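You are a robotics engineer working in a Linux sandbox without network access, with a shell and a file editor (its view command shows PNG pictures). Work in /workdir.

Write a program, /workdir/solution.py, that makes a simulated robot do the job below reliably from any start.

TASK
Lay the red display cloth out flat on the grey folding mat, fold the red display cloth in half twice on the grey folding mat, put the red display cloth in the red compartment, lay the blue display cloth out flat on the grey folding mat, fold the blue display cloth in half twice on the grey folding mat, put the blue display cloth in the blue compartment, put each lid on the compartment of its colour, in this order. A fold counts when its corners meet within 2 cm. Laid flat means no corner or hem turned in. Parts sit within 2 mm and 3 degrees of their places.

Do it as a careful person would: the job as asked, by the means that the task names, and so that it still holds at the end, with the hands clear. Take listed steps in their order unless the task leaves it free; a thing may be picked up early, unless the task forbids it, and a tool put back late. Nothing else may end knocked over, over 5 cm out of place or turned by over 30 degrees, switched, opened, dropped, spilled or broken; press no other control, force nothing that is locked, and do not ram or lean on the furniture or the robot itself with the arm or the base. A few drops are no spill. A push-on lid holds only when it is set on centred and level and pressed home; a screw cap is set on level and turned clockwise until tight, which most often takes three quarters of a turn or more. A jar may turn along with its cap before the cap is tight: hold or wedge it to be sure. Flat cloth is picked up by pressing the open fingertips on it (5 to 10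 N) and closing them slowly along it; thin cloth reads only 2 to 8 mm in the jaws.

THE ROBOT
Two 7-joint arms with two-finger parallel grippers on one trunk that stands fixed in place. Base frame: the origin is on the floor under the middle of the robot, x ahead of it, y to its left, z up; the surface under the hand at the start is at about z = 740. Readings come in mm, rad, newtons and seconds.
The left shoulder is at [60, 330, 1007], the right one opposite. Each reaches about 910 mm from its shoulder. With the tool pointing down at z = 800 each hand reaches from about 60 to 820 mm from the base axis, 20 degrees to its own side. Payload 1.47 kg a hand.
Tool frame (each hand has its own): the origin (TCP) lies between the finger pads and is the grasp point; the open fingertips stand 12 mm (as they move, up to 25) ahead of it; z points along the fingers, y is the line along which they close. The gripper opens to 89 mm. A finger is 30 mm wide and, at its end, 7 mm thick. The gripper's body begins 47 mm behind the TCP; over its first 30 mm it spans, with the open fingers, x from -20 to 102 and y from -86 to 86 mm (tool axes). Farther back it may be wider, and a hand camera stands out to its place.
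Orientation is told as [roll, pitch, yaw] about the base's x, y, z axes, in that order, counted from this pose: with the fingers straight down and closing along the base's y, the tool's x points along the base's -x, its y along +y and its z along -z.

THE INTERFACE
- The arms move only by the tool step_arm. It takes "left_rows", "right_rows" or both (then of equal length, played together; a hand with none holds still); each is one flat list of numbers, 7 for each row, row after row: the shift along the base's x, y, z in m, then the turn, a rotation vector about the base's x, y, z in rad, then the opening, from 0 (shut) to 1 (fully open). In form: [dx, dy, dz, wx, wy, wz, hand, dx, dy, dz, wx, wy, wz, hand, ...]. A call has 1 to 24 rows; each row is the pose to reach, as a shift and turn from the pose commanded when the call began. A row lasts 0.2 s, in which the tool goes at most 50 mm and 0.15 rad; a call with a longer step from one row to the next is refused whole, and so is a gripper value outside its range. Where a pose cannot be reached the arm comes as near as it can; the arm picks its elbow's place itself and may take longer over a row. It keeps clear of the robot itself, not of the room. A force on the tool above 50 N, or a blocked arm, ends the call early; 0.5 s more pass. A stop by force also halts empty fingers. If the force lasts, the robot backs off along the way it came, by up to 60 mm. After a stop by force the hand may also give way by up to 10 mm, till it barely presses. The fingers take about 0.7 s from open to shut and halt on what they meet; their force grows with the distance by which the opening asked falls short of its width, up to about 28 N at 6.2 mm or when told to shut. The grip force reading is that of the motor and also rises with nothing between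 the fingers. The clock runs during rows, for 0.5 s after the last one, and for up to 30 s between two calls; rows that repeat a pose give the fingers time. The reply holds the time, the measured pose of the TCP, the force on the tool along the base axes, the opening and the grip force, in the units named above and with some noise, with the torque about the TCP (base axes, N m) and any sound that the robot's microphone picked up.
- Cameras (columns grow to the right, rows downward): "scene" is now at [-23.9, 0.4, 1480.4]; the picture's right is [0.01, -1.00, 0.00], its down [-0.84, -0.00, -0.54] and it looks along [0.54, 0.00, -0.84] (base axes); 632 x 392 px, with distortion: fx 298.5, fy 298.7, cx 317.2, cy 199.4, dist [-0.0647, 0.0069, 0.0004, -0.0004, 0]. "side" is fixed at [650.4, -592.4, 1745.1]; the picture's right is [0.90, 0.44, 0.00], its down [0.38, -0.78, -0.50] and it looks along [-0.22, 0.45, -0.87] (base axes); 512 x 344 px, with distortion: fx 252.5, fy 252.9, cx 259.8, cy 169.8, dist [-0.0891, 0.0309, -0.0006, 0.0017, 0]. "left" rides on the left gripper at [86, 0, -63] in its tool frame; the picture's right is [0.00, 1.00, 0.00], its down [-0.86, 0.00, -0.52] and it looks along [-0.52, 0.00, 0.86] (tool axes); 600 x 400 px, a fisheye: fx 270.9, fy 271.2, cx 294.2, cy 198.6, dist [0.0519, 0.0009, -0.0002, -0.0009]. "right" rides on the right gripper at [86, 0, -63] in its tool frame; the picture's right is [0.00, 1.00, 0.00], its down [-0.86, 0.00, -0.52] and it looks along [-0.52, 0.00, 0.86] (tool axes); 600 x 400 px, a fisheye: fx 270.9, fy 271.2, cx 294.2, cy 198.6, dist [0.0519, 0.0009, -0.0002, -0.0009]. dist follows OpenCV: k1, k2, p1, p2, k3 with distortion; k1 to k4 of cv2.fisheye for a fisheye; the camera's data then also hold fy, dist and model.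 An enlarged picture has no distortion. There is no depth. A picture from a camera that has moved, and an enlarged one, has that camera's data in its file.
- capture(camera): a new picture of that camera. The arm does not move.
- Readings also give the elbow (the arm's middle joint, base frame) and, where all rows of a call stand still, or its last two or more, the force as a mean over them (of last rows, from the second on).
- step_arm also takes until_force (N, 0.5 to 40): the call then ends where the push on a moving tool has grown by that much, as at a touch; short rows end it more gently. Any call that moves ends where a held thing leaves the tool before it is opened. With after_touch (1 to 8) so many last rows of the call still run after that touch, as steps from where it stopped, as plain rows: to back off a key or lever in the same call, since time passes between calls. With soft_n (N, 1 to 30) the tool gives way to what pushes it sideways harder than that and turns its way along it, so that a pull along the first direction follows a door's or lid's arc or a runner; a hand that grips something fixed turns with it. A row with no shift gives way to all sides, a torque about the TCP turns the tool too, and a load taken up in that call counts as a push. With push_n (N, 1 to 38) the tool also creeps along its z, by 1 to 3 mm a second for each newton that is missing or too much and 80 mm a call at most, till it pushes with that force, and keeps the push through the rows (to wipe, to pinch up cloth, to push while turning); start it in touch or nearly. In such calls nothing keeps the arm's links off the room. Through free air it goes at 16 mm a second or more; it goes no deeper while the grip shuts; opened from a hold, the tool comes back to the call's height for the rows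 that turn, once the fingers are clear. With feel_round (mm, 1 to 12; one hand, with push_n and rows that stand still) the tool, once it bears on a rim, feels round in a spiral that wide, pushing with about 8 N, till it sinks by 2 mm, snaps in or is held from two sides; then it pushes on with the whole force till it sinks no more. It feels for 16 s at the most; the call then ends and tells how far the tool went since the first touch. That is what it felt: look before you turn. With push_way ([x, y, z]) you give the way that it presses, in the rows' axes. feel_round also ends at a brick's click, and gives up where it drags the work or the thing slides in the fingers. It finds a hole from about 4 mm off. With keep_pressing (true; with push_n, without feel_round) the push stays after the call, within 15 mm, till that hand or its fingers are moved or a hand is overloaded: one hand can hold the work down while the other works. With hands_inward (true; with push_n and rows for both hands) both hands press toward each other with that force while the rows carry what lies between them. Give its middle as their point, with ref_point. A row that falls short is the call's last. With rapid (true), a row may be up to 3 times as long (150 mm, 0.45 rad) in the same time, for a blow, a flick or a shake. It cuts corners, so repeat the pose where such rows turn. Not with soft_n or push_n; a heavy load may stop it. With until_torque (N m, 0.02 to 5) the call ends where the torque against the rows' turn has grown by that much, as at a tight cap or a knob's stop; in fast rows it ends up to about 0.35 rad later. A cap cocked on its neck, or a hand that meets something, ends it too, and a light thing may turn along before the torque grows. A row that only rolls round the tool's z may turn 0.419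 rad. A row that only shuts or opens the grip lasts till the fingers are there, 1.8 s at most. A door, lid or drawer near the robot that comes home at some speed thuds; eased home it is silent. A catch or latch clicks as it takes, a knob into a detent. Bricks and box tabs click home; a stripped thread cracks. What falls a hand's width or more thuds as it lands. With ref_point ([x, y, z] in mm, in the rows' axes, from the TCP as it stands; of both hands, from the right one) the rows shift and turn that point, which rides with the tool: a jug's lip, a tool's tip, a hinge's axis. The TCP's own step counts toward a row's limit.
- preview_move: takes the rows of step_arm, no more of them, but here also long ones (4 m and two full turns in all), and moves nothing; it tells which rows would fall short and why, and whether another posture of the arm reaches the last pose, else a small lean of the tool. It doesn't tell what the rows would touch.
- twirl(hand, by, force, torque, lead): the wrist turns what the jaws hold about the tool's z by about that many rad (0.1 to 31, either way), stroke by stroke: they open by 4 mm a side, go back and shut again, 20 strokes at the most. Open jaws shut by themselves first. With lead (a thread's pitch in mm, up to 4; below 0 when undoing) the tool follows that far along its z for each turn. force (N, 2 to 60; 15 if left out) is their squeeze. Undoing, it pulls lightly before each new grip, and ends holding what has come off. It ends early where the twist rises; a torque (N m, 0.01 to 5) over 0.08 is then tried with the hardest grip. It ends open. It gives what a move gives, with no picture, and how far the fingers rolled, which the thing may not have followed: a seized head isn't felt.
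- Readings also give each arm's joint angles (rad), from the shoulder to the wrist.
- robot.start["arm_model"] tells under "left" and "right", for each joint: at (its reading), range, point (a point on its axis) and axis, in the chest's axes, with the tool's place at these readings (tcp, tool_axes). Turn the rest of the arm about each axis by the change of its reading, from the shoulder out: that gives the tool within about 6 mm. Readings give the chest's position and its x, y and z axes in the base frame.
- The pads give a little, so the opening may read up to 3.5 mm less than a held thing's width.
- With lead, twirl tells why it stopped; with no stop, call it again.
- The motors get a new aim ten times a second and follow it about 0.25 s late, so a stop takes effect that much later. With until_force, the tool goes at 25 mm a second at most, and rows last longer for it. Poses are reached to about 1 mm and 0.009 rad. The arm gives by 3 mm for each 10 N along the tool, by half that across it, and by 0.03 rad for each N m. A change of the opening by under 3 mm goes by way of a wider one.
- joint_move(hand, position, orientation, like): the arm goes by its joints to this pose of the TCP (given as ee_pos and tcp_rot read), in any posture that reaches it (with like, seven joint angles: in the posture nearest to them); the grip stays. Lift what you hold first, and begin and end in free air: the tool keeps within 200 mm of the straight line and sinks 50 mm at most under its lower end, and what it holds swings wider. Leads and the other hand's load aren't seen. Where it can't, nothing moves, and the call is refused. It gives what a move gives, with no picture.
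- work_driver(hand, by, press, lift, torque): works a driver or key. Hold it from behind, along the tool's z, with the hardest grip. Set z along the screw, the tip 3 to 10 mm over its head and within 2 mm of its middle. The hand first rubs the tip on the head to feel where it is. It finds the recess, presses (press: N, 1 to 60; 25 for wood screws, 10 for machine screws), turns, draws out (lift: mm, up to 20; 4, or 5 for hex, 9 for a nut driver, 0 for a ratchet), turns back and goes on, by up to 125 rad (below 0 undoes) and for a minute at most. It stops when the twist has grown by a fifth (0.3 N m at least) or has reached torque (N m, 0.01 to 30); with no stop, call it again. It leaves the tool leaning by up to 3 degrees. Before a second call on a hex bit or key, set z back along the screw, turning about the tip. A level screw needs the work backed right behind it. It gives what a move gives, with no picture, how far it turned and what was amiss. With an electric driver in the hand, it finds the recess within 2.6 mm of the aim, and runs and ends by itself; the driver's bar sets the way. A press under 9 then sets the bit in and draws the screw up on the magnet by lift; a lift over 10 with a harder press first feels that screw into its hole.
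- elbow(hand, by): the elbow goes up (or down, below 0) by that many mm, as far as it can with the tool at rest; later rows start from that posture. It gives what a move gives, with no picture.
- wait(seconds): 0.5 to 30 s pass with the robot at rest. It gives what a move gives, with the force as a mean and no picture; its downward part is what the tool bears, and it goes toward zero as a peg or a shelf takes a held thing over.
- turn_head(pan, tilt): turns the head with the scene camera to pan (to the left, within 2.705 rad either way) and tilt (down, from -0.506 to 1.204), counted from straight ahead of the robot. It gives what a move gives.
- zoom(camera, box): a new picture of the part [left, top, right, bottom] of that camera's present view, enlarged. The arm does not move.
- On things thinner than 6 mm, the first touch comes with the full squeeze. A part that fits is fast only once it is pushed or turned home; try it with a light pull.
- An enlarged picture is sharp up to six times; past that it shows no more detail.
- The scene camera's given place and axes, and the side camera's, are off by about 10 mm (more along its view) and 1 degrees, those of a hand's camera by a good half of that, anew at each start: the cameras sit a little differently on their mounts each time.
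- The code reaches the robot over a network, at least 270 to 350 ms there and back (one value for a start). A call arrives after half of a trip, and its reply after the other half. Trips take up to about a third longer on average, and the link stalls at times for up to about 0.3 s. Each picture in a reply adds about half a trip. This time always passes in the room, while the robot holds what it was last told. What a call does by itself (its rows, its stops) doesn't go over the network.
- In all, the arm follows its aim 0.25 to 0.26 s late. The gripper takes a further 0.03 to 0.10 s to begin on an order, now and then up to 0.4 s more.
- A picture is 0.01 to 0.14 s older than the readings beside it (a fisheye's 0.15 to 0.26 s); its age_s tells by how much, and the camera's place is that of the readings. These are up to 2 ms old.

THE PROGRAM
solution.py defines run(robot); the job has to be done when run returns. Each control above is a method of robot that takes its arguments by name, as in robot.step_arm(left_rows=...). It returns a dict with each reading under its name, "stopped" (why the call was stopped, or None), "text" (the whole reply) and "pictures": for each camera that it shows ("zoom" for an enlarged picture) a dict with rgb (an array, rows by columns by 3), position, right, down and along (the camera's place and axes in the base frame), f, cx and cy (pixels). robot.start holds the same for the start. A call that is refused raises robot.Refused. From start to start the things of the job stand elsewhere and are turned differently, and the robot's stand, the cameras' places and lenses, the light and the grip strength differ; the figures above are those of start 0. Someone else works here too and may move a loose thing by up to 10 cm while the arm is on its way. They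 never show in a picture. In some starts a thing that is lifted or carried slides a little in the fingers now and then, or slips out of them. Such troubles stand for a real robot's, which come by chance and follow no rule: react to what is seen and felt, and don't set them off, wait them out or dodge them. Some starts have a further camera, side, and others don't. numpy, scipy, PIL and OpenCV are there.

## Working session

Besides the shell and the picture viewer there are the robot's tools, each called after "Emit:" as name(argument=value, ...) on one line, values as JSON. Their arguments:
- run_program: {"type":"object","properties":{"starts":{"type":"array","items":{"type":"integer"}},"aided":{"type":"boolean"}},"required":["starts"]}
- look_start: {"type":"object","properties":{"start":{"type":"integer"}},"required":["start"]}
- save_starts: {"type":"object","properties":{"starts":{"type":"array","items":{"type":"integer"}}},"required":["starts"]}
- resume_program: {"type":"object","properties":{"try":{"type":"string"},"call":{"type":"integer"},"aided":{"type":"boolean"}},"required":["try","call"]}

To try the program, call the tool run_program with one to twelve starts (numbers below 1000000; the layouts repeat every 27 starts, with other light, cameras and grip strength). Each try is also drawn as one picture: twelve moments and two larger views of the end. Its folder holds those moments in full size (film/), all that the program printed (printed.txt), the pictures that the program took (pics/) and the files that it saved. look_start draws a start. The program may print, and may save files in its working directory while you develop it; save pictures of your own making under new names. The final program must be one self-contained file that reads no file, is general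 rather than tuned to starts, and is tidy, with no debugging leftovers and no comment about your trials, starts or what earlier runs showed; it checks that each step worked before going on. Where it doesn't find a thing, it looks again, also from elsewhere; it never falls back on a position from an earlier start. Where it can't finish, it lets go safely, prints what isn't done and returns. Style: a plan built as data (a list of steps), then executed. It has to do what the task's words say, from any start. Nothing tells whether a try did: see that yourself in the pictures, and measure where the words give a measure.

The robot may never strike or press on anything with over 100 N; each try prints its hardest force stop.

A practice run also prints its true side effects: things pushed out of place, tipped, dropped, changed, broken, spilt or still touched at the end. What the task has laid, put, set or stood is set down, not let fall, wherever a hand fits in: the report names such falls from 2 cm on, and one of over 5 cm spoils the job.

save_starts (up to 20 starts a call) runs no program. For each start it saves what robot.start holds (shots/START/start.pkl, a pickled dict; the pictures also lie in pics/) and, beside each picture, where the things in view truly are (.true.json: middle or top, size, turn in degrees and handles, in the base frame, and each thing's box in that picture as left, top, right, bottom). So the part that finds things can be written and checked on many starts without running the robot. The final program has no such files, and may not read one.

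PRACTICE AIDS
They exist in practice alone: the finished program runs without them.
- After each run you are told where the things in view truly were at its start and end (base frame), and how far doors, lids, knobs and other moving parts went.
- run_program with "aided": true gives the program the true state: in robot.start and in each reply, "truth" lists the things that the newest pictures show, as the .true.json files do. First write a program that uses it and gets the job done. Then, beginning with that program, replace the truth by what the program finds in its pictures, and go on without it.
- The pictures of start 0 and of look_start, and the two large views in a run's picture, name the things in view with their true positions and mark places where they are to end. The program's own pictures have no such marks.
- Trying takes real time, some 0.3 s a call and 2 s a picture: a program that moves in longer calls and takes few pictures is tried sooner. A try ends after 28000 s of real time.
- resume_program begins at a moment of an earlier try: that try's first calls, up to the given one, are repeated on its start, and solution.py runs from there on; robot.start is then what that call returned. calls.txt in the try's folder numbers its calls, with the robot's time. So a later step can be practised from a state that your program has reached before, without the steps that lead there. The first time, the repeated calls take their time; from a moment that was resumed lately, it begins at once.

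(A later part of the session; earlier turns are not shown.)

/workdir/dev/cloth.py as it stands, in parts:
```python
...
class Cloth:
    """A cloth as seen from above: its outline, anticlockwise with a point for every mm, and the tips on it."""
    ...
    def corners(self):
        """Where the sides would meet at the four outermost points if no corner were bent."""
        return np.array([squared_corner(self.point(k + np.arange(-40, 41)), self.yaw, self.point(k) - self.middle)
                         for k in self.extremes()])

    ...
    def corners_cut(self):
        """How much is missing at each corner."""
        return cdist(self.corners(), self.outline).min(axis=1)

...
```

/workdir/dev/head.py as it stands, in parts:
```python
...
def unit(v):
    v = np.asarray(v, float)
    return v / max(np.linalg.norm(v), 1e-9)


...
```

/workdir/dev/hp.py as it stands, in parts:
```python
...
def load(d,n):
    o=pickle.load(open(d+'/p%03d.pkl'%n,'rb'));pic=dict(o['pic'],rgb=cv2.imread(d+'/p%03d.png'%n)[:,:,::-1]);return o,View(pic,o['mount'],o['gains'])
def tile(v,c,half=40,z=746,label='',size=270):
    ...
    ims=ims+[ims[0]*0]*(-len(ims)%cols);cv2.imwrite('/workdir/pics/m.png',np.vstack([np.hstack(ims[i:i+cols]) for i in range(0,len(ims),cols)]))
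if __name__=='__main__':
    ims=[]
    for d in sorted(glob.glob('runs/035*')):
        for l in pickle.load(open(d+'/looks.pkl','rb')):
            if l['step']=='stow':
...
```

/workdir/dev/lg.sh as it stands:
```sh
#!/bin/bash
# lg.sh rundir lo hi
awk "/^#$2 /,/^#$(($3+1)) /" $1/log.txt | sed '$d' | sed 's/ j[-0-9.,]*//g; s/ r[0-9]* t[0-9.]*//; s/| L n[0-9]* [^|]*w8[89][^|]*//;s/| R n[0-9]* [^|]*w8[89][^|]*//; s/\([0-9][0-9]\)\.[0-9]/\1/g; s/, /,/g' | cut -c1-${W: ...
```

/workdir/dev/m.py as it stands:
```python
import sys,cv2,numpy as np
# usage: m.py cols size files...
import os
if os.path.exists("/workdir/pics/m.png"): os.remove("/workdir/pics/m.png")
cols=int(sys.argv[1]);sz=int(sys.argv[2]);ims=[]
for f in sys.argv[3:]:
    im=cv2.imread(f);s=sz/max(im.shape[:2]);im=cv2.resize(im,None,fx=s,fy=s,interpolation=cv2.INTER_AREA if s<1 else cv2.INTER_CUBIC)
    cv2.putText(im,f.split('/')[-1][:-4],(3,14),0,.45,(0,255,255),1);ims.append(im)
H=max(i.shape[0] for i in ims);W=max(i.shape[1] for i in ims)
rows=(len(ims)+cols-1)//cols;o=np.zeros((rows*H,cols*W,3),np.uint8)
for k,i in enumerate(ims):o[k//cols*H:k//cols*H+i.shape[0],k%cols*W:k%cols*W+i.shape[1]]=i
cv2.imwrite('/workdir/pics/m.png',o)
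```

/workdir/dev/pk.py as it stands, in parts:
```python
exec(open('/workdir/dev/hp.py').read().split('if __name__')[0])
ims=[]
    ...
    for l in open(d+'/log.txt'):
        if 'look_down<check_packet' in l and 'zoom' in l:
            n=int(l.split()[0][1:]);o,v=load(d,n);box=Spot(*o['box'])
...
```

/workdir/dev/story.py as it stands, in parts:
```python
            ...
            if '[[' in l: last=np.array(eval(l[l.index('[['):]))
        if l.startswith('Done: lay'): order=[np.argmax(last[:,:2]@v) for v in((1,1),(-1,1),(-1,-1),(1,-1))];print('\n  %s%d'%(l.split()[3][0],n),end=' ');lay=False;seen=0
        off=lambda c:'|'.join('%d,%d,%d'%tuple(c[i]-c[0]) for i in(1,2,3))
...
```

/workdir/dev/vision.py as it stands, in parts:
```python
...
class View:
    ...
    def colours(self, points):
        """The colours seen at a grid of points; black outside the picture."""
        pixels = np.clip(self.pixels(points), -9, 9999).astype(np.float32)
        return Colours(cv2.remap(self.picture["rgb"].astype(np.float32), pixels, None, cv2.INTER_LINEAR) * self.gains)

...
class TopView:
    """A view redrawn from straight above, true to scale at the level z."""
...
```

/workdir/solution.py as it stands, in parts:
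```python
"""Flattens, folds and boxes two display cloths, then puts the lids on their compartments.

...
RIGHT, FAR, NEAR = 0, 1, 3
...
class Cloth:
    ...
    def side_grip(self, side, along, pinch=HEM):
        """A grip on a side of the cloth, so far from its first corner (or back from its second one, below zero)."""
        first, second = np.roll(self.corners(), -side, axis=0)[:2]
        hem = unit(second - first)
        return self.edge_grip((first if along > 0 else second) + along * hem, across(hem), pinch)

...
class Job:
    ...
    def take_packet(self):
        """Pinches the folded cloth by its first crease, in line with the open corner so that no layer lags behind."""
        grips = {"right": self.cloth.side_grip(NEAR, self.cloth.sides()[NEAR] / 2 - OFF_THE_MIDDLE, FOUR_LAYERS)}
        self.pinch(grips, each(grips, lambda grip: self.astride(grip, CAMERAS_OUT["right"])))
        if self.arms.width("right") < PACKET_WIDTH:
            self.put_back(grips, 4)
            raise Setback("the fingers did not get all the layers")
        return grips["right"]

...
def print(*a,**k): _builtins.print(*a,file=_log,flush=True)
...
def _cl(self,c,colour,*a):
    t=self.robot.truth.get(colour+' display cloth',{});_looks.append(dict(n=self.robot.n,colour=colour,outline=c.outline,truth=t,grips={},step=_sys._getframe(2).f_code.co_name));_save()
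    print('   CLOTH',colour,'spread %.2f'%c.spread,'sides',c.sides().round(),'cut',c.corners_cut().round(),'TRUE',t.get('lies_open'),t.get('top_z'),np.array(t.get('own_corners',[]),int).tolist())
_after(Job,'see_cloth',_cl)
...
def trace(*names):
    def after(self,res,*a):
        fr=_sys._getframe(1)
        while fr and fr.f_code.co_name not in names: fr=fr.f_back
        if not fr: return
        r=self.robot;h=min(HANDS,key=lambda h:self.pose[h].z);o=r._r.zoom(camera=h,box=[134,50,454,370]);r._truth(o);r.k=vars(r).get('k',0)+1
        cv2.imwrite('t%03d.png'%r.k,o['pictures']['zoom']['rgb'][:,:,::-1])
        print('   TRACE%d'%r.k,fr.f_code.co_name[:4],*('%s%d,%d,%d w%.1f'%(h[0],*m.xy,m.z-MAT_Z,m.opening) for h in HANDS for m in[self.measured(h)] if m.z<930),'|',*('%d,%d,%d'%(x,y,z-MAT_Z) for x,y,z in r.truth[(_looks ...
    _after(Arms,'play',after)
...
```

View /workdir/pics/m.png

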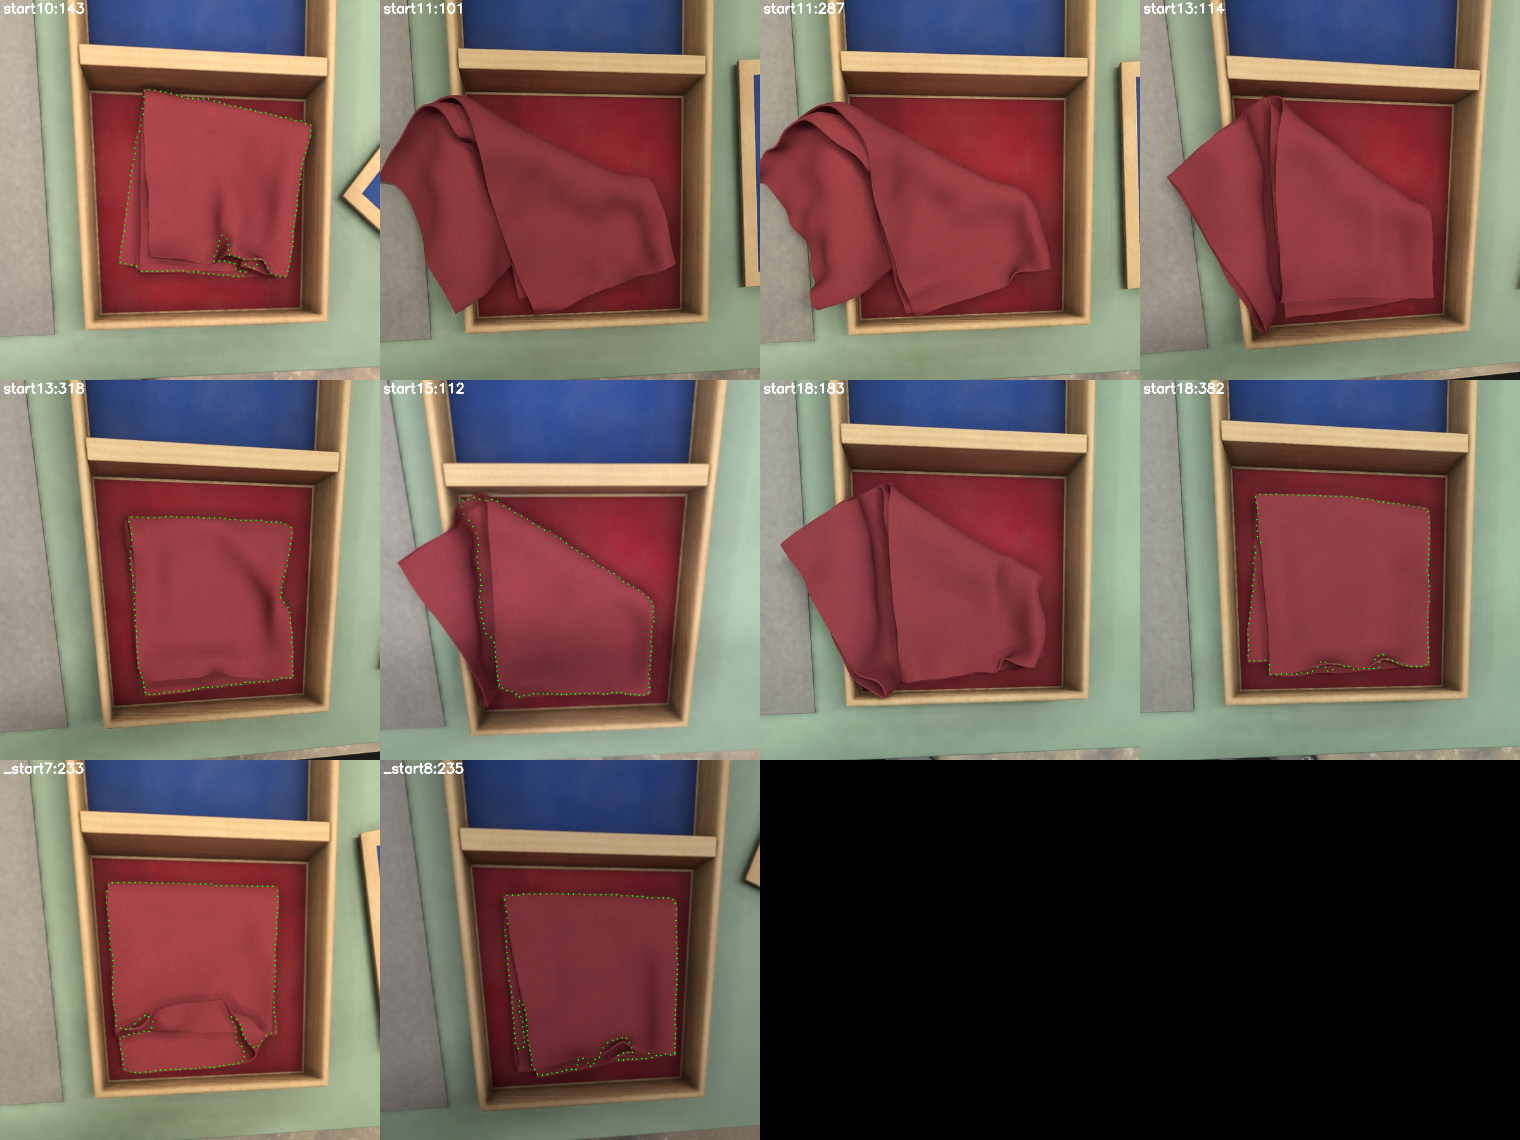

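```bash
cd /workdir; for r in 044 043 042; do for d in runs/${r}_*; do grep -h "pinch<take_packet\|pinch<carry_packet\|carry_packet<stow\|release<carry" $d/log.txt | grep -v zoom | awk -v d=$d '{w="";F="";n="";for(i=1;i<=NF;i++){if($i~/^w[0-9]/)w=$i; if($i~/^F\[/)F=$i; if($i~/^n[0-9]/)n=$i}; if(w+0==0){} ; split($2,a,"<"); if(w!~/w(8|4[0-9]|7[0-9]|6[0-9]|5[0-9])[0-9]*\./) printf "%s %s %s %s%s", (a[1]=="pinch"?$1:""),(a[1]=="pinch"?n:""),(a[1]=="pinch"?F:""),w,(a[1]=="release"?"  " d "\n":"")}'; done; done | sed 's/runs\///; s/  */ /g' | cut -c1-200
```

```text
#133 n18 F[-4,0,10] w6.6#134 n2 F[0,0,1] w3.7 w3.7 w3.7 w3.7 w25.4 044_start10
#92 n2 F[0,0,0] w7.8 w2.6 w2.6 w2.6 w25.3 044_start11
#277 n18 F[-1,-2,10] w3.9#278 n2 F[-1,-1,0] w3.6 w3.6 w3.6 w3.6 w26.0 044_start11
#104 n18 F[-3,0,12] w9.1 w2.3 w2.3 w2.3 w25.9 044_start13
#308 n18 F[-2,2,11] w10.1#309 n2 F[-1,0,0] w9.5 w4.0 w4.0 w4.0 w25.8 044_start13
#102 n18 F[-6,-1,17] w9.8#103 n2 F[0,0,0] w9.8 w2.7 w2.7 w2.7 w25.5 044_start15
#173 n18 F[-4,1,13] w6.9#174 n2 F[0,-1,-1] w6.5 w3.5 w3.5 w3.5 w25.8 044_start18
#360 n18 F[0,0,10] w2.4#361 n2 F[0,0,-1] w2.4#372 n18 F[-4,0,14] w7.9#373 n2 F[0,0,0] w5.4 w2.2 w2.2 w2.2 w25.9 044_start18
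#223 n18 F[-4,-1,13] w3.5#224 n2 F[-1,0,-1] w3.2 w3.2 w3.2 w3.2 w25.5 044_start7
#225 n18 F[-4,0,14] w7.0#226 n2 F[-1,0,0] w3.2 w3.2 w3.2 w3.2 w26.0 044_start8
#121 n20 F[-4,1,13] w3.6#122 n2 F[1,-1,0] w3.2 w3.2#139 n20 F[-4,0,10] w3.1#140 n2 F[0,-1,-1] w3.1 w3.1 w3.1 w3.1 w26.4 043_start1
#117 n2 F[0,0,0] w5.7 w5.4 w5.4 w5.8 w26.2 043_start14
#143 n20 F[-1,1,11] w3.6#144 n2 F[1,0,0] w2.9 w2.9 w2.9 w2.9 w25.5 043_start19
#106 n20 F[-2,-2,9] w3.5#107 n2 F[0,0,-1] w3.5 w3.3 w3.3 w3.3 w26.0 043_start2
#200 n20 F[-2,0,8] w3.4#201 n2 F[0,1,0] w3.3 w3.3 w3.3 w3.3 w25.7 043_start2
#106 n20 F[-2,0,10] w3.6#107 n2 F[1,0,-1] w3.3 w3.3 w3.3 w3.3 w25.8 043_start20
#103 n20 F[-3,1,12] w3.3#104 n2 F[0,0,1] w3.3 w3.3 w3.3 w3.3 w26.5 043_start4
#208 n20 F[-2,0,11] w4.0#209 n2 F[0,0,-1] w4.0 w4.0 w4.0#129 n20 F[-5,-2,19] w3.7#130 n2 F[0,1,-1] w3.7 w3.2 w3.2 w3.2 w26.1 043_start5
#170 n20 F[-4,0,12] w6.0#171 n2 F[0,0,0] w4.7#111 n12 F[-1,0,1] w38.0#112 n19 F[-3,1,12] w2.2#113 n2 F[1,0,0] w2.2 w2.2 w2.2 w2.2 w25.6 042_start0
#235 n11 F[0,1,0] w37.7#236 n19 F[-3,-2,12] w2.5#237 n2 F[0,0,-1] w2.5 w2.5 w2.5 w2.5 w26.1 042_start0
#213 n12 F[0,0,0] w37.9#214 n19 F[-3,0,11] w2.7#215 n2 F[0,0,1] w2.7 w2.4 w2.4 w2.9 w26.3 042_start10
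#200 n13 F[0,-1,-1] w37.8#201 n19 F[0,-3,11] w6.4#202 n2 F[-1,0,0] w3.6 w3.6 w3.6 w3.6 w25.7 042_start15
#139 n13 F[-1,0,-1] w38.5#140 n19 F[1,-3,9] w3.6#141 n2 F[-1,0,0] w3.6 w3.6 w3.6 w3.6 w25.9 042_start19
#255 n8 F[0,0,0] w38.2#256 n19 F[-2,1,13] w6.3#257 n2 F[0,0,0] w6.3 w3.3 w3.3 w3.3 w25.7 042_start19
#112 n12 F[0,0,0] w38.5#113 n19 F[-3,0,12] w6.7#114 n2 F[-1,0,1] w3.2 w3.2 w3.2 w3.2 w25.6 042_start20
#215 n12 F[0,-1,0] w38.3#216 n19 F[-2,-1,10] w4.0#217 n2 F[1,2,1] w3.5 w3.3 w3.3 w3.3 w26.0 042_start20
#103 n12 F[0,0,0] w38.0#104 n19 F[-3,-1,11] w3.4#105 n2 F[0,0,0] w3.2 w3.2 w3.2 w3.2 w26.3 042_start24
#207 n11 F[-1,0,1] w38.0#208 n19 F[-3,0,11] w3.2#209 n2 F[0,0,0] w3.2 w2.8 w2.8 w2.8 w26.1 042_start24
#114 n12 F[-1,0,1] w38.0#115 n19 F[-4,-1,11] w2.7#116 n2 F[0,0,1] w2.6 w2.6 w2.6 w2.6 w25.7 042_start26
#235 n15 F[0,0,0] w38.0#236 n19 F[-1,-2,11] w3.9#237 n2 F[0,0,0] w3.4 w3.4 w3.4 w3.4 w25.7 042_start26
#90 n12 F[0,0,1] w37.5#91 n19 F[-4,-1,11] w3.7#92 n2 F[0,0,0] w3.7 w3.3 w3.3 w3.3 w26.2 042_start4
#185 n12 F[0,0,-1] w37.9#186 n19 F[-3,-2,11] w2.6#187 n2 F[1,0,0] w2.4 w2.4 w2.4 w2.4 w26.3 042_start4
#104 n8 F[1,0,0] w38.2#105 n19 F[-4,1,14] w3.2#106 n2 F[0,1,0] w3.2 w3.2 w3.2 w3.2 w25.5 042_start5
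#226 n12 F[0,1,0] w37.9#228 n2 F[0,0,1] w2.7 w2.7 w2.7 w3.1 w26.4 042_start5
```

```bash
cd /workdir; python3 dev/story.py runs/043_* runs/042_* | grep -v "^[0-9]*:$" | grep " B\|compartment\|all the layers" | sed 's/R[0-9].*M\([0-9]*:[0-9]*\/[0-9]*\)\[/M\1[/' | cut -c1-200; for r in 040 041 042 043; do grep -h "FOUR_LAYERS = \|FOUR_LAYERS, .* = " runs/${r}_start*/solution.py | sort -u;  grep -h "OFF_THE_MIDDLE = " runs/${r}_start*/solution.py | sort -u; done
```

```text
  r91 M25:23/24[18,-6,-3|11,-5,5|16,-17,6] M8:21/22 B10:13/15[0,4,2|-11,6,9|-5,0,12] OK <miss> 
  r77 M15:14/14[3,-5,5|-1,5,4|7,-6,9] M15:14/14 X134 the red cloth does not lie folded in its compartment. 
  r105 M14:9/14[0,2,10|-8,-3,7|-6,-2,13] M5:9/14 X161 the red cloth does not lie folded in its compartment. 
  r57 M14:14/17[9,-1,3|10,2,4|13,-6,9] M9:14/17 B4:8/13[-3,6,4|-1,8,6|0,3,13] OK 
  r69 M13:14/17[8,-4,5|14,1,9|11,-5,9] M7:14/16 B8:9/13[-1,0,6|3,5,10|4,-4,12] OK <miss> <miss> 
  r66 M25:26/30[12,-5,8|9,-7,11|12,-23,15] M15:29/33 B8:9/15[0,6,9|-7,3,11|-3,-2,15] OK 
  r91 M24:20/23[10,-2,0|20,1,12|18,7,12] M2:22/25 B9:24/29[-7,11,0|-4,23,10|1,24,16] OK <miss> 
  r76  X130 the red cloth does not lie folded in its compartment. 
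  r200  X254 the red cloth does not lie folded in its compartment. 
  r167 <BUNCH>  X232 the red cloth does not lie folded in its compartment. 
  b171  X226 the blue cloth does not lie folded in its compartment. 
  r79  X133 the red cloth does not lie folded in its compartment. 
  r197  X254 the red cloth does not lie folded in its compartment. 
  b138 <BUNCH>  X204 the blue cloth does not lie folded in its compartment. 
ONE_LAYER, TWO_LAYERS, FOUR_LAYERS = HEM, Pinch(40, 8, 1.0, 0.035, 0.08), Pinch(30, 8, 1.0, 0.03, 0.05)
TWO_LAYERS, FOUR_LAYERS = Pinch(40, 8, 1.0, 0.035, 0.08), Pinch(30, 8, 1.0, 0.03, 0.05)
FROM_OPEN_CORNER, OFF_THE_MIDDLE = 69, 22
TWO_LAYERS, FOUR_LAYERS = Pinch(40, 8, 1.0, 0.035, 0.08), Pinch(30, 8, 1.0, 0.03, 0.05)
FROM_OPEN_CORNER, OFF_THE_MIDDLE = 69, 22
TWO_LAYERS, FOUR_LAYERS = Pinch(40, 8, 1.0, 0.035, 0.08), Pinch(34, 8, 1.0, 0.03, 0.05)
FROM_OPEN_CORNER, OFF_THE_MIDDLE = 69, 14
```

```bash
cd /workdir; cat > dev/st.py <<'E'
import sys,glob,pickle,re,numpy as np
from scipy.spatial.distance import pdist
R=[]
for d in sys.argv[1:]:
    order=None;src=open(d+'/solution.py').read()
    if 'side_grip(NEAR, s' not in src: continue
    var='';pin=None
    for l in open(d+'/log.txt'):
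        if l[0]=='#': n=int(l.split()[0][1:])
        if l.startswith('   VARIANT'): var=''.join(l.split()[1:])
        if l.startswith('   CLOTH') and '[[' in l: last=np.array(eval(l[l.index('[['):]));col=l.split()[1];sides=l[l.index('sides')+6:l.index('cut')].replace('.','');nl=n
        if l.startswith('Done: lay'): order=[np.argmax(last[:,:2]@v) for v in((1,1),(-1,1),(-1,-1),(1,-1))]
        if re.search(r'pinch<(take|carry)_packet',l):
            k=int(re.search(r'R n(\d+)',l).group(1));w=float(re.search(r'R n.* w([\d.]+)',l).group(1))
            if w<20:
                if pin is None or pin[0]!=nl: pin=[nl,k,last[order],sides,[]]
                pin[4].append(w)
        elif pin and 'carry_packet<' in l and ' w' in l: wl=float(re.search(r'R n.* w([\d.]+)',l).group(1))
        if pin and 'look_down<check_packet' in l and 'zoom' in l:
            o=pickle.load(open(d+'/p%03d.pkl'%n,'rb'));t=np.array([x for x in o['truth'] if x['name']==col+' display cloth'][0]['own_corners'])[order]@[[0,-1,0],[1,0,0],[0,0,1]]
            c=pin[2];off=c[2:].mean(0)-c[:2].mean(0);ch=(t-t[0])-(c-c[0])
            R.append((off[0],'%s:%d %s n%d off %3.0f,%3.0f w%s>%.1f %.0f>%.0f ch %s'%(d[6:].replace('start',''),pin[0],var.replace('near',''),pin[1],*off[:2],'/'.join(map(str,pin[4])),wl,pdist(c).max(),pdist(t).max(),'|'.join('%d,%d,%d'%tuple(x) for x in ch[1:]))));pin=None
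for r in sorted(R): print(r[1])
E
python3 dev/st.py runs/03[5-9]_* runs/04*
```

```text
44_11:89 N n18 off -10,  4 w8.9/7.8>2.6 13>154 ch 0,13,-1|-85,94,-1|-96,112,-5
44_18:370 N n18 off  -8,  6 w7.9/5.4>2.2 17>22 ch 4,1,2|-10,7,-3|-4,5,0
42_26:113  n19 off  -8,  6 w2.7/2.6>2.6 20>106 ch -7,3,4|-26,74,-55|-31,76,-52
44_11:275 R n18 off  -7,  3 w3.9/3.6>3.6 16>161 ch 2,16,-1|-94,108,3|-109,117,-6
44_8:223 R n18 off  -7,  3 w7.0/3.2>3.2 16>20 ch -9,7,3|-14,2,0|-10,8,-1
44_7:221 R n18 off  -6,-36 w3.5/3.2>3.2 96>51 ch -4,5,-1|-10,12,-2|13,70,26
43_19:141 14N n20 off  -6, -3 w3.6/2.9>2.9 14>114 ch -25,4,-4|-45,87,-52|-49,91,-57
42_0:234  n19 off  -6,  2 w2.5/2.5>2.5 26>98 ch -2,5,-3|-5,75,-53|-15,67,-52
42_19:138 spine n19 off  -4, 12 w3.6/3.6>3.6 27>24 ch -8,-1,1|18,1,1|-15,-15,2
44_13:102 N n18 off  -4,  2 w9.1/8.5>2.3 14>126 ch -2,2,1|-65,95,-21|-65,94,-19
42_15:199 spine n19 off  -4, 14 w6.4/3.6>3.6 32>33 ch -11,-4,0|23,3,1|-11,-20,1
44_10:131 R n18 off  -4, -6 w6.6/3.7>3.7 24>31 ch -13,7,0|-10,7,-1|-22,9,-1
42_0:110  n19 off  -3, -2 w2.2/2.2>2.2 26>115 ch 2,1,6|-25,86,-52|-37,97,-54
42_4:184  n19 off  -3,  4 w2.6/2.4>2.4 15>85 ch -20,5,-3|-17,58,-52|-20,54,-53
44_18:171 N n18 off  -2,  9 w6.9/6.5>3.5 13>126 ch 0,-5,7|-75,81,-22|-73,84,-23
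42_19:254  n19 off  -1,  7 w6.3/6.3>3.3 14>38 ch -24,15,-3|-25,15,-2|-21,16,-2
44_13:306 N n18 off  -1, -0 w10.1/9.5>4.0 12>16 ch -2,3,1|-2,-2,2|-2,-6,-1
43_2:198 14N n20 off   0,-12 w3.4/3.3>3.3 29>35 ch -22,16,-1|-21,18,0|-25,29,1
42_10:212  n19 off   2,  4 w2.7/2.7>2.9 25>47 ch -9,23,-13|-26,34,-22|-24,28,-19
42_20:214  n19 off   2,  1 w4.0/3.5>3.3 10>18 ch -8,10,-3|-10,11,-3|-8,14,-2
43_14:114 26R n20 off   2,  0 w8.6/5.7>5.8 14>17 ch -5,4,0|2,0,2|-2,-6,1
42_26:234 spine n19 off   2, -3 w3.9/3.4>3.4 18>28 ch 1,-3,1|-5,-2,1|-29,-8,4
42_4:89  n19 off   2, -1 w3.7/3.7>3.3 11>10 ch -7,6,1|-5,4,-1|-6,7,1
42_20:111  n19 off   3, -3 w6.7/3.2>3.2 22>24 ch -11,3,0|-12,3,0|-15,0,2
42_24:206  n19 off   4,  6 w3.2/3.2>2.8 12>29 ch -17,12,-1|-16,11,0|-18,12,1
42_5:103  n19 off   4, -5 w3.2/3.2>3.2 18>22 ch -18,12,1|-27,20,0|-22,18,1
43_1:137 14R n20 off   4, -6 w3.1/3.1>3.1 22>15 ch -17,8,5|-21,9,5|-21,14,6
43_4:101 26N n20 off   6,-13 w3.3/3.3>3.3 33>15 ch -15,13,1|-19,11,1|-18,23,0
43_2:104 26R n20 off   7, -2 w3.5/3.5>3.3 17>13 ch -12,6,1|-11,5,2|-13,9,3
44_15:100 N n18 off   8, 12 w9.8/9.8>2.7 18>134 ch -5,2,5|-63,95,-41|-66,92,-38
43_20:104 26N n20 off   8,  0 w3.6/3.3>3.3 16>13 ch -10,4,1|-11,4,2|-7,1,3
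42_5:225  n19 off  10,  0 w8.1/2.7>3.1 13>17 ch -3,6,1|-12,8,1|-18,14,-1
42_24:102  n19 off  12,  2 w3.4/3.2>3.2 24>28 ch -8,4,-2|-10,7,-1|-10,7,-1
43_5:127 14R n20 off  15,  8 w3.7/3.7>3.2 25>29 ch -17,13,0|-24,18,-1|-19,15,3
```

```bash
cd /workdir; grep -H HEIGHT runs/044_*/log.txt | sed 's/np.float64//g; s/runs\/044_start//; s/\/log.txt: *HEIGHT//' | sed -E 's/([0-9]\.[0-9]{2})[0-9]+/\1/g' | tr '\n' ' '; echo; sh dev/lg.sh runs/044_start13 363 395 | cut -c1-260; sh dev/lg.sh runs/044_start8 66 75 | cut -c1-220
```

```text
10 {'left': -0.76, 'right': -0.66} 11 {'left': -0.59, 'right': -0.67} 13 {'left': -0.87, 'right': -0.60} 15 {'left': -0.90, 'right': -0.83} 16 {'left': -0.69, 'right': -0.67} 18 {'left': -0.79, 'right': -0.76} 21 {'left': -0.87, 'right': -0.80} 23 {'left': -0.67, 'right': -0.73} 3 {'left': -0.76, 'right': -0.78} 7 {'left': -0.87, 'right': -0.47} 8 {'left': -0.63, 'right': -0.69} 9 {'left': -0.71, 'right': -0.97} 
#363 look_down<see_cloth  
#364 look_down<see_cloth zoom['left']
   CLOTH blue spread 1.00 sides [256. 251. 247. 256.] cut [6. 7. 1. 1.] TRUE 0.95 756 [[599,207,746],[603,-43,745],[359,-53,743],[360,198,755]]
#365 stroke<smooth_corners  | L n12 [565,173,799] F[0,0,0] w10 g0 | R n12 [387,-21,801] F[0,0,0] w9.9 g0
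#366 stroke<smooth_corners  | L n24 [580,188,799] F[1,0,0] w55 g0 | R n24 [371,-35,798] F[0,1,-1] w56 g0
#367 stroke<smooth_corners  | L n20 [387,164,802] F[0,0,0] w9.3 g0 | R n20 [570,-7.9,803] F[1,0,0] w10 g0
#368 stroke<smooth_corners  | L n24 [370,183,799] F[2,-2,-1] w56 g0 | R n24 [592,-22,796] F[-2,1,0] w56 g2
#369 look_down<see_cloth  | L n10 [426,17,1062] F[3,-26,-10] w84 g0 
#370 look_down<see_cloth zoom['left']
#371 clear_view<search_cloth  
Could not lay the blue cloth out flat on the mat: a move ended early: stopped in row 3 (right hand): the force on the tool passed its limit at 50 N (the readings are from after the stop); the commanded pose is now the me
#372 let_go  
#373 clear_view<search_cloth  
#374 head_views<overviews capture['scene']
#375 look_down<see_cloth  
#376 look_down<see_cloth zoom['left']
#377 look_down<see_cloth  
#378 look_down<see_cloth zoom['right']
#379 look_down<see_cloth  
#380 look_down<see_cloth zoom['left']
#381 look_down<see_cloth  
#382 look_down<see_cloth zoom['right']
#383 strip_fingers<see_cloth  | L n12 [471,-55,1115] F[0,0,0] w29 g0 
#384 strip_fingers<see_cloth  | L n10 [470,188,778] F[-1,0,1] w29 g0 !! stops so far: 1,the hardest at 50 N
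#385 strip_fingers<see_cloth  | R n13 [473,-16,794] F[0,-1,1] w29 g0 !! stops so far: 1,the hardest at 50 N
#386 strip_fingers<see_cloth [5] | R n10 [473,-15,767] F[0,0,0] w29 g1 !! stops so far: 1,the hardest at 50 N / stopped in row 10 (right hand): the force on the tool changed by as much as was asked; the commanded pose no
#387 strip_fingers<see_cloth [8] | L n5 [469,188,1009] F[1,0,1] w29 g0 !! stops so far: 1,the hardest at 50 N
#388 strip_fingers<see_cloth  | R n11 [468,199,1121] F[1,0,1] w29 g0 !! stops so far: 1,the hardest at 50 N
#389 strip_fingers<see_cloth  | R n10 [472,-42,778] F[0,0,0] w29 g0 !! stops so far: 1,the hardest at 50 N
#390 strip_fingers<see_cloth  | L n13 [469,165,792] F[0,0,0] w29 g0 !! stops so far: 1,the hardest at 50 N
#391 strip_fingers<see_cloth [5] | L n10 [471,166,766] F[0,0,1] w29 g0 !! stops so far: 1,the hardest at 50 N / stopped in row 10 (left hand): the force on the tool changed by as much as was asked; the commanded pose now
#392 strip_fingers<see_cloth [8] | R n5 [472,-42,1006] F[0,0,0] w29 g0 !! stops so far: 1,the hardest at 50 N
Could not lay the blue cloth out flat on the mat: the blue cloth is not to be seen on the table.
#393 let_go  | L n3 [470,167,770] F[1,0,-1] w39 g0 | R n3 [472,-42,1010] F[0,0,1] w39 g0 !! stops so far: 1,the hardest at 50 N
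#394 clear_view<search_cloth  
#395 head_views<overviews capture['scene']
#66 look_down<see_cloth zoom['right']
   CLOTH red spread 0.99 sides [245. 254. 243. 258.] cut [2. 3. 1. 3.] TRUE 0.95 756 [[613,129,747],[383,117,753],[382,-135,754],[619,-125,743]]
#67 stroke<smooth_corners  | L n20 [582,93,802] F[0,0,1] w10 g0 | R n20 [409,-101,802] F[0,0,0] w10 g0 !! stops so far: 1,the hardest at 50 N
#68 stroke<smooth_corners  | L n24 [599,108,799] F[0,0,0] w55 g0 | R n24 [394,-118,797] F[1,-1,1] w56 g0 !! stops so far: 1,the hardest at 50 N
#69 stroke<smooth_corners  | L n20 [407,85,801] F[0,0,0] w9.5 g0 | R n20 [586,-90,801] F[0,0,0] w10 g0 !! stops so far: 1,the hardest at 50 N
#70 stroke<smooth_corners  | L n24 [392,101,798] F[0,-1,0] w55 g0 | R n24 [602,-107,799] F[1,0,0] w56 g0 !! stops so far: 1,the hardest at 50 N
#71 look_down<see_cloth  
#72 look_down<see_cloth zoom['right']
#73 look_down<see_cloth  
#74 look_down<see_cloth zoom['left']
   CLOTH red spread 0.85 sides [254. 250. 232. 208.] cut [ 5.  2. 13.  5.] TRUE 0.82 772 [[580,179,745],[385,253,754],[289,77,751],[498,-60,743]]
#75 pinch<lay_flat  | L n13 [305,76,786] F[-1,0,0] w32 g0 | R n13 [490,-47,787] F[0,0,0] w31 g0 !! stops so far: 1,the hardest at 50 N
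```

```bash
cd /workdir; ls runs/044_start13/p3[6-9]*.png | tr '\n' ' '; r=runs/044_start; python3 dev/m.py 4 380 ${r}8/p074.png ${r}8/p092.png ${r}8/p109.png ${r}8/p152.png ${r}8/p331.png ${r}21/p067.png ${r}21/p205.png ${r}16/p355.png $(ls ${r}13/p3[6-7]*.png | head -4)
```

```text
runs/044_start13/p364.png runs/044_start13/p370.png runs/044_start13/p374.png runs/044_start13/p376.png runs/044_start13/p378.png runs/044_start13/p380.png runs/044_start13/p382.png runs/044_start13/p395.png runs/044_start13/p397.png runs/044_start13/p399.png 
```

View /workdir/pics/m.png

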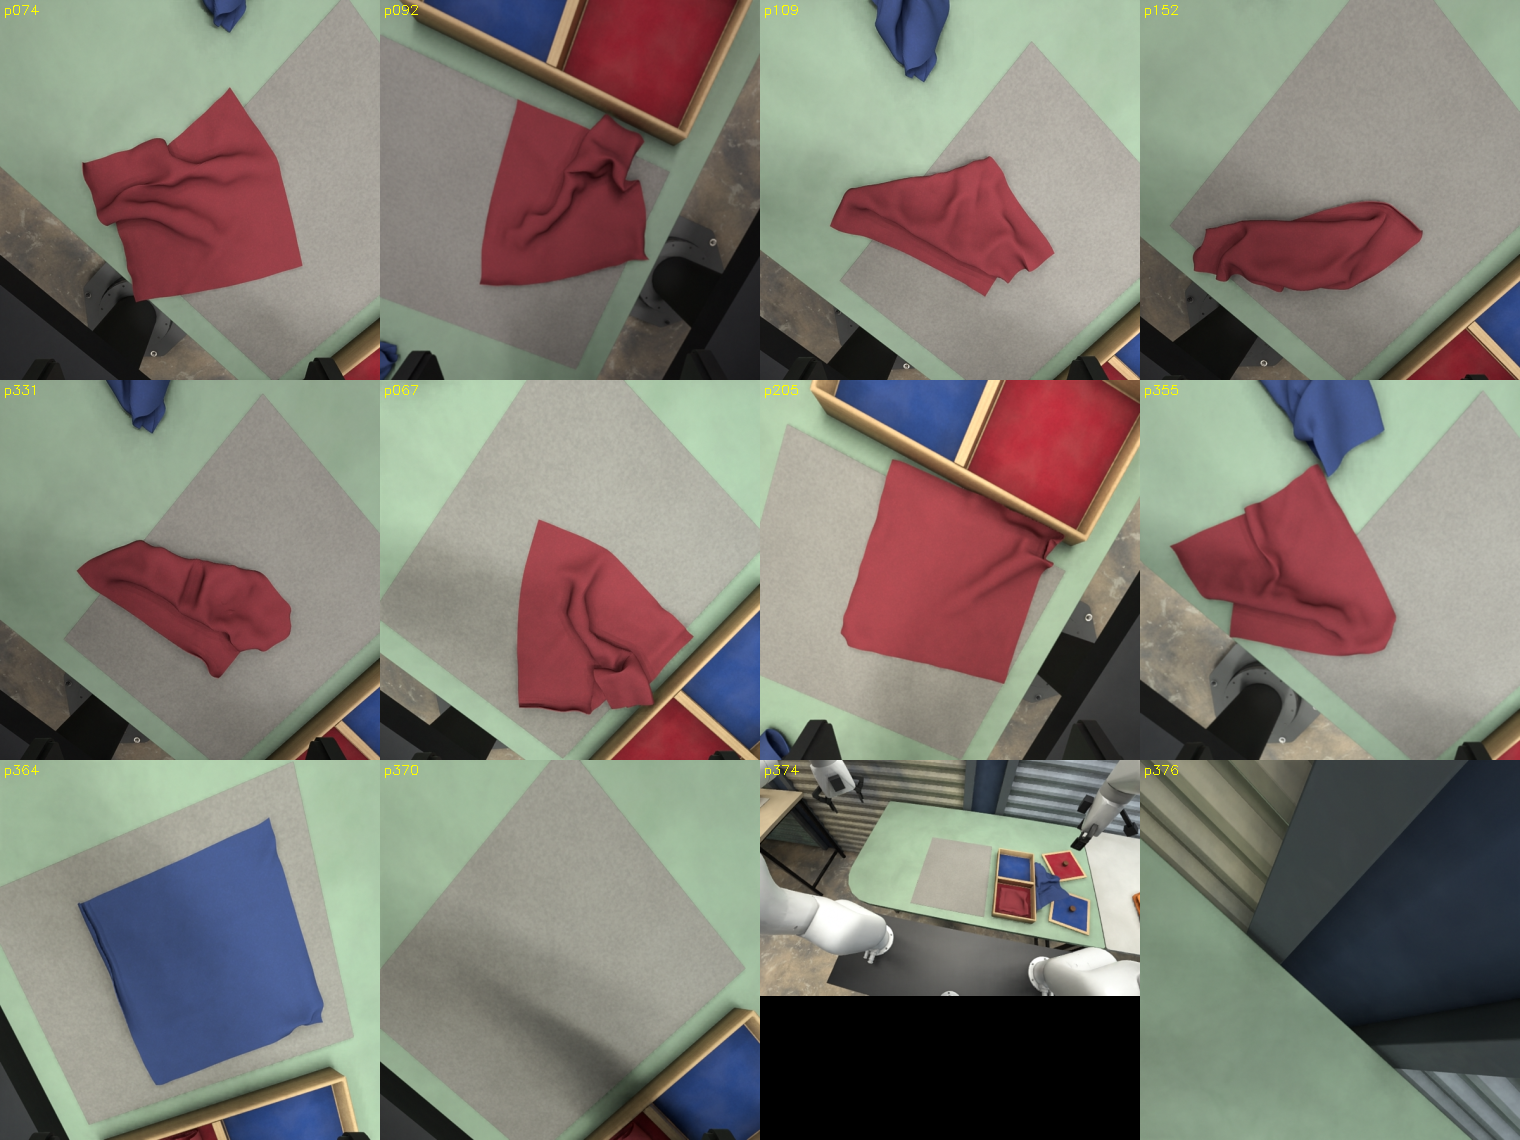

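```bash
cd /workdir; sh dev/lg.sh runs/041_start13 176 192 | cut -c1-170; r=runs/041_start13; ls $r/p1[89]*.png | tr '\n' ' '; python3 dev/m.py 3 500 $(ls $r/p1[89]*.png | head -6); sh dev/lg.sh runs/044_start8 30 66 | grep -B2 -A3 "passed its limit" | cut -c1-250
```

```text
#176 release<spread_out  | L n6 [357,256,822] F[0,0,0] w16 g0 | R n6 [360,-52,821] F[0,1,0] w16 g0
#177 look_down<see_cloth  
#178 look_down<see_cloth zoom['left']
#179 clear_view<search_cloth  
#180 head_views<overviews capture['scene']
#181 look_down<see_cloth  
#182 look_down<see_cloth zoom['right']
#183 look_down<see_cloth  
#184 look_down<see_cloth zoom['right']
#185 look_down<see_cloth  
#186 look_down<see_cloth zoom['right']
Could not lay the red cloth out flat on the mat: the red cloth is not to be seen as a whole.
#187 let_go  
#188 clear_view<search_cloth  
#189 head_views<overviews capture['scene']
#190 look_down<see_cloth  
#191 look_down<see_cloth zoom['right']
#192 look_down<see_cloth  
runs/041_start13/p180.png runs/041_start13/p182.png runs/041_start13/p184.png runs/041_start13/p186.png runs/041_start13/p189.png runs/041_start13/p191.png runs/041_start13/p193.png runs/041_start13/p195.png runs/041_start13/p197.png    CLOTH red spread 0.20 sides [ 93. 162.  81. 187.] cut [17. 11. 15.  5.] TRUE 0.19 807 [[449,319,741],[434,247,756],[401,236,741],[439,408,762]]
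#31 pinch<lay_flat  | L n8 [391,255,786] F[0,0,-1] w31 g0 
#32 pinch<lay_flat  | L n16 [394,256,765] F[-1,1,2] w15 g0 !! stops so far: 1,the hardest at 50 N / stopped in row 9 (left hand): the force on the tool passed its limit at 50 N (the readings are from after the stop); the
#33 pinch<lay_flat  | L n7 [404,253,764] F[-4,2,13] w1.7 g28 !! stops so far: 1,the hardest at 50 N
#34 pinch<lay_flat  | L n2 [397,254,783] F[0,1,0] w1.7 g28 !! stops so far: 1,the hardest at 50 N
#35 drag_out<lay_flat  | L n15 [481,247,1141] F[0,0,-1] w1.7 g28 
```

View /workdir/pics/m.png

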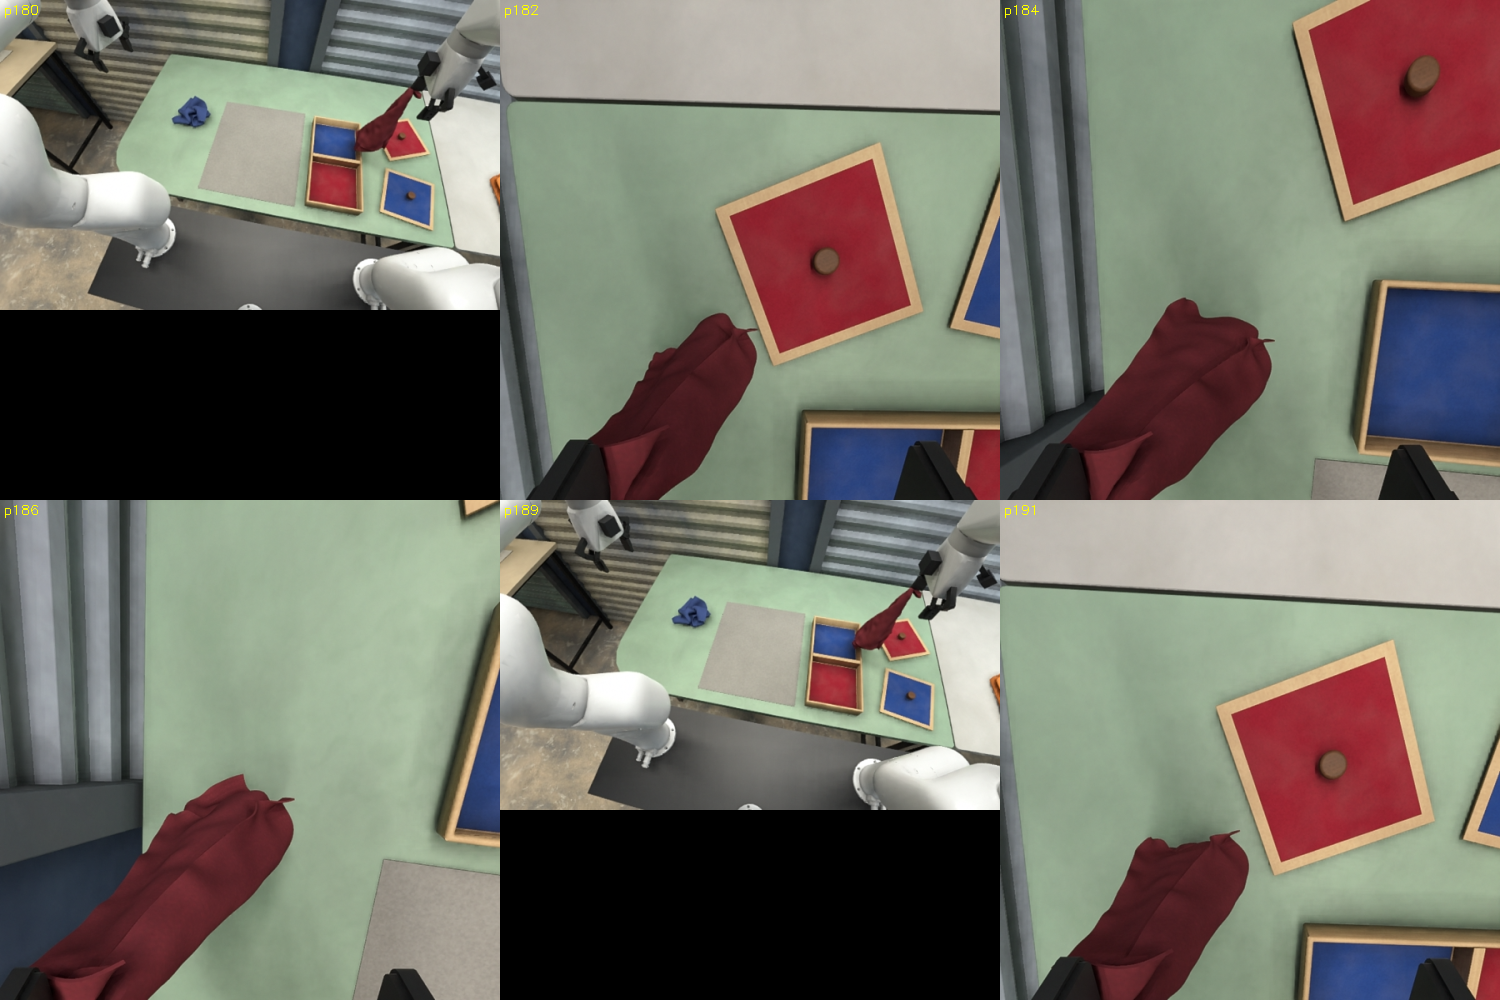

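```bash
cd /workdir; cat > dev/cc.py <<'E'
exec(open('/workdir/dev/hp.py').read().split('if __name__')[0])
ims=[]
for a in sys.argv[1:]:
    d,ns=a.split(':');d='runs/'+d;L={l['n']:l for l in pickle.load(open(d+'/looks.pkl','rb'))};lo,hi=map(int,ns.split('-'))
    for n in L:
        if lo<=n<=hi:
            c=Cloth(L[n]['outline']);o,v=load(d,n);k=c.corners_cut().argmax();p=c.corners()[k];p=p+unit(c.middle-p)*40
            im=TopView(v,p,55,743,.5).colours.rgb.clip(0,255).astype(np.uint8)[:,:,::-1].transpose(1,0,2)[::-1,::-1].copy()
            im=cv2.convertScaleAbs(im,alpha=1.4);cv2.putText(im,d.split('start')[1]+':%d'%n,(5,20),0,.6,(0,255,255),2);ims.append(im)
while len(ims)%7: ims.append(ims[0]*0)
cv2.imwrite('/workdir/pics/m.png',np.vstack([np.hstack(ims[i:i+7]) for i in range(0,len(ims),7)]))
E
python3 dev/cc.py 044_start16:190-260 044_start16:370-385 044_start11:170-210 044_start10:308-352
```

```text
(no output)
```

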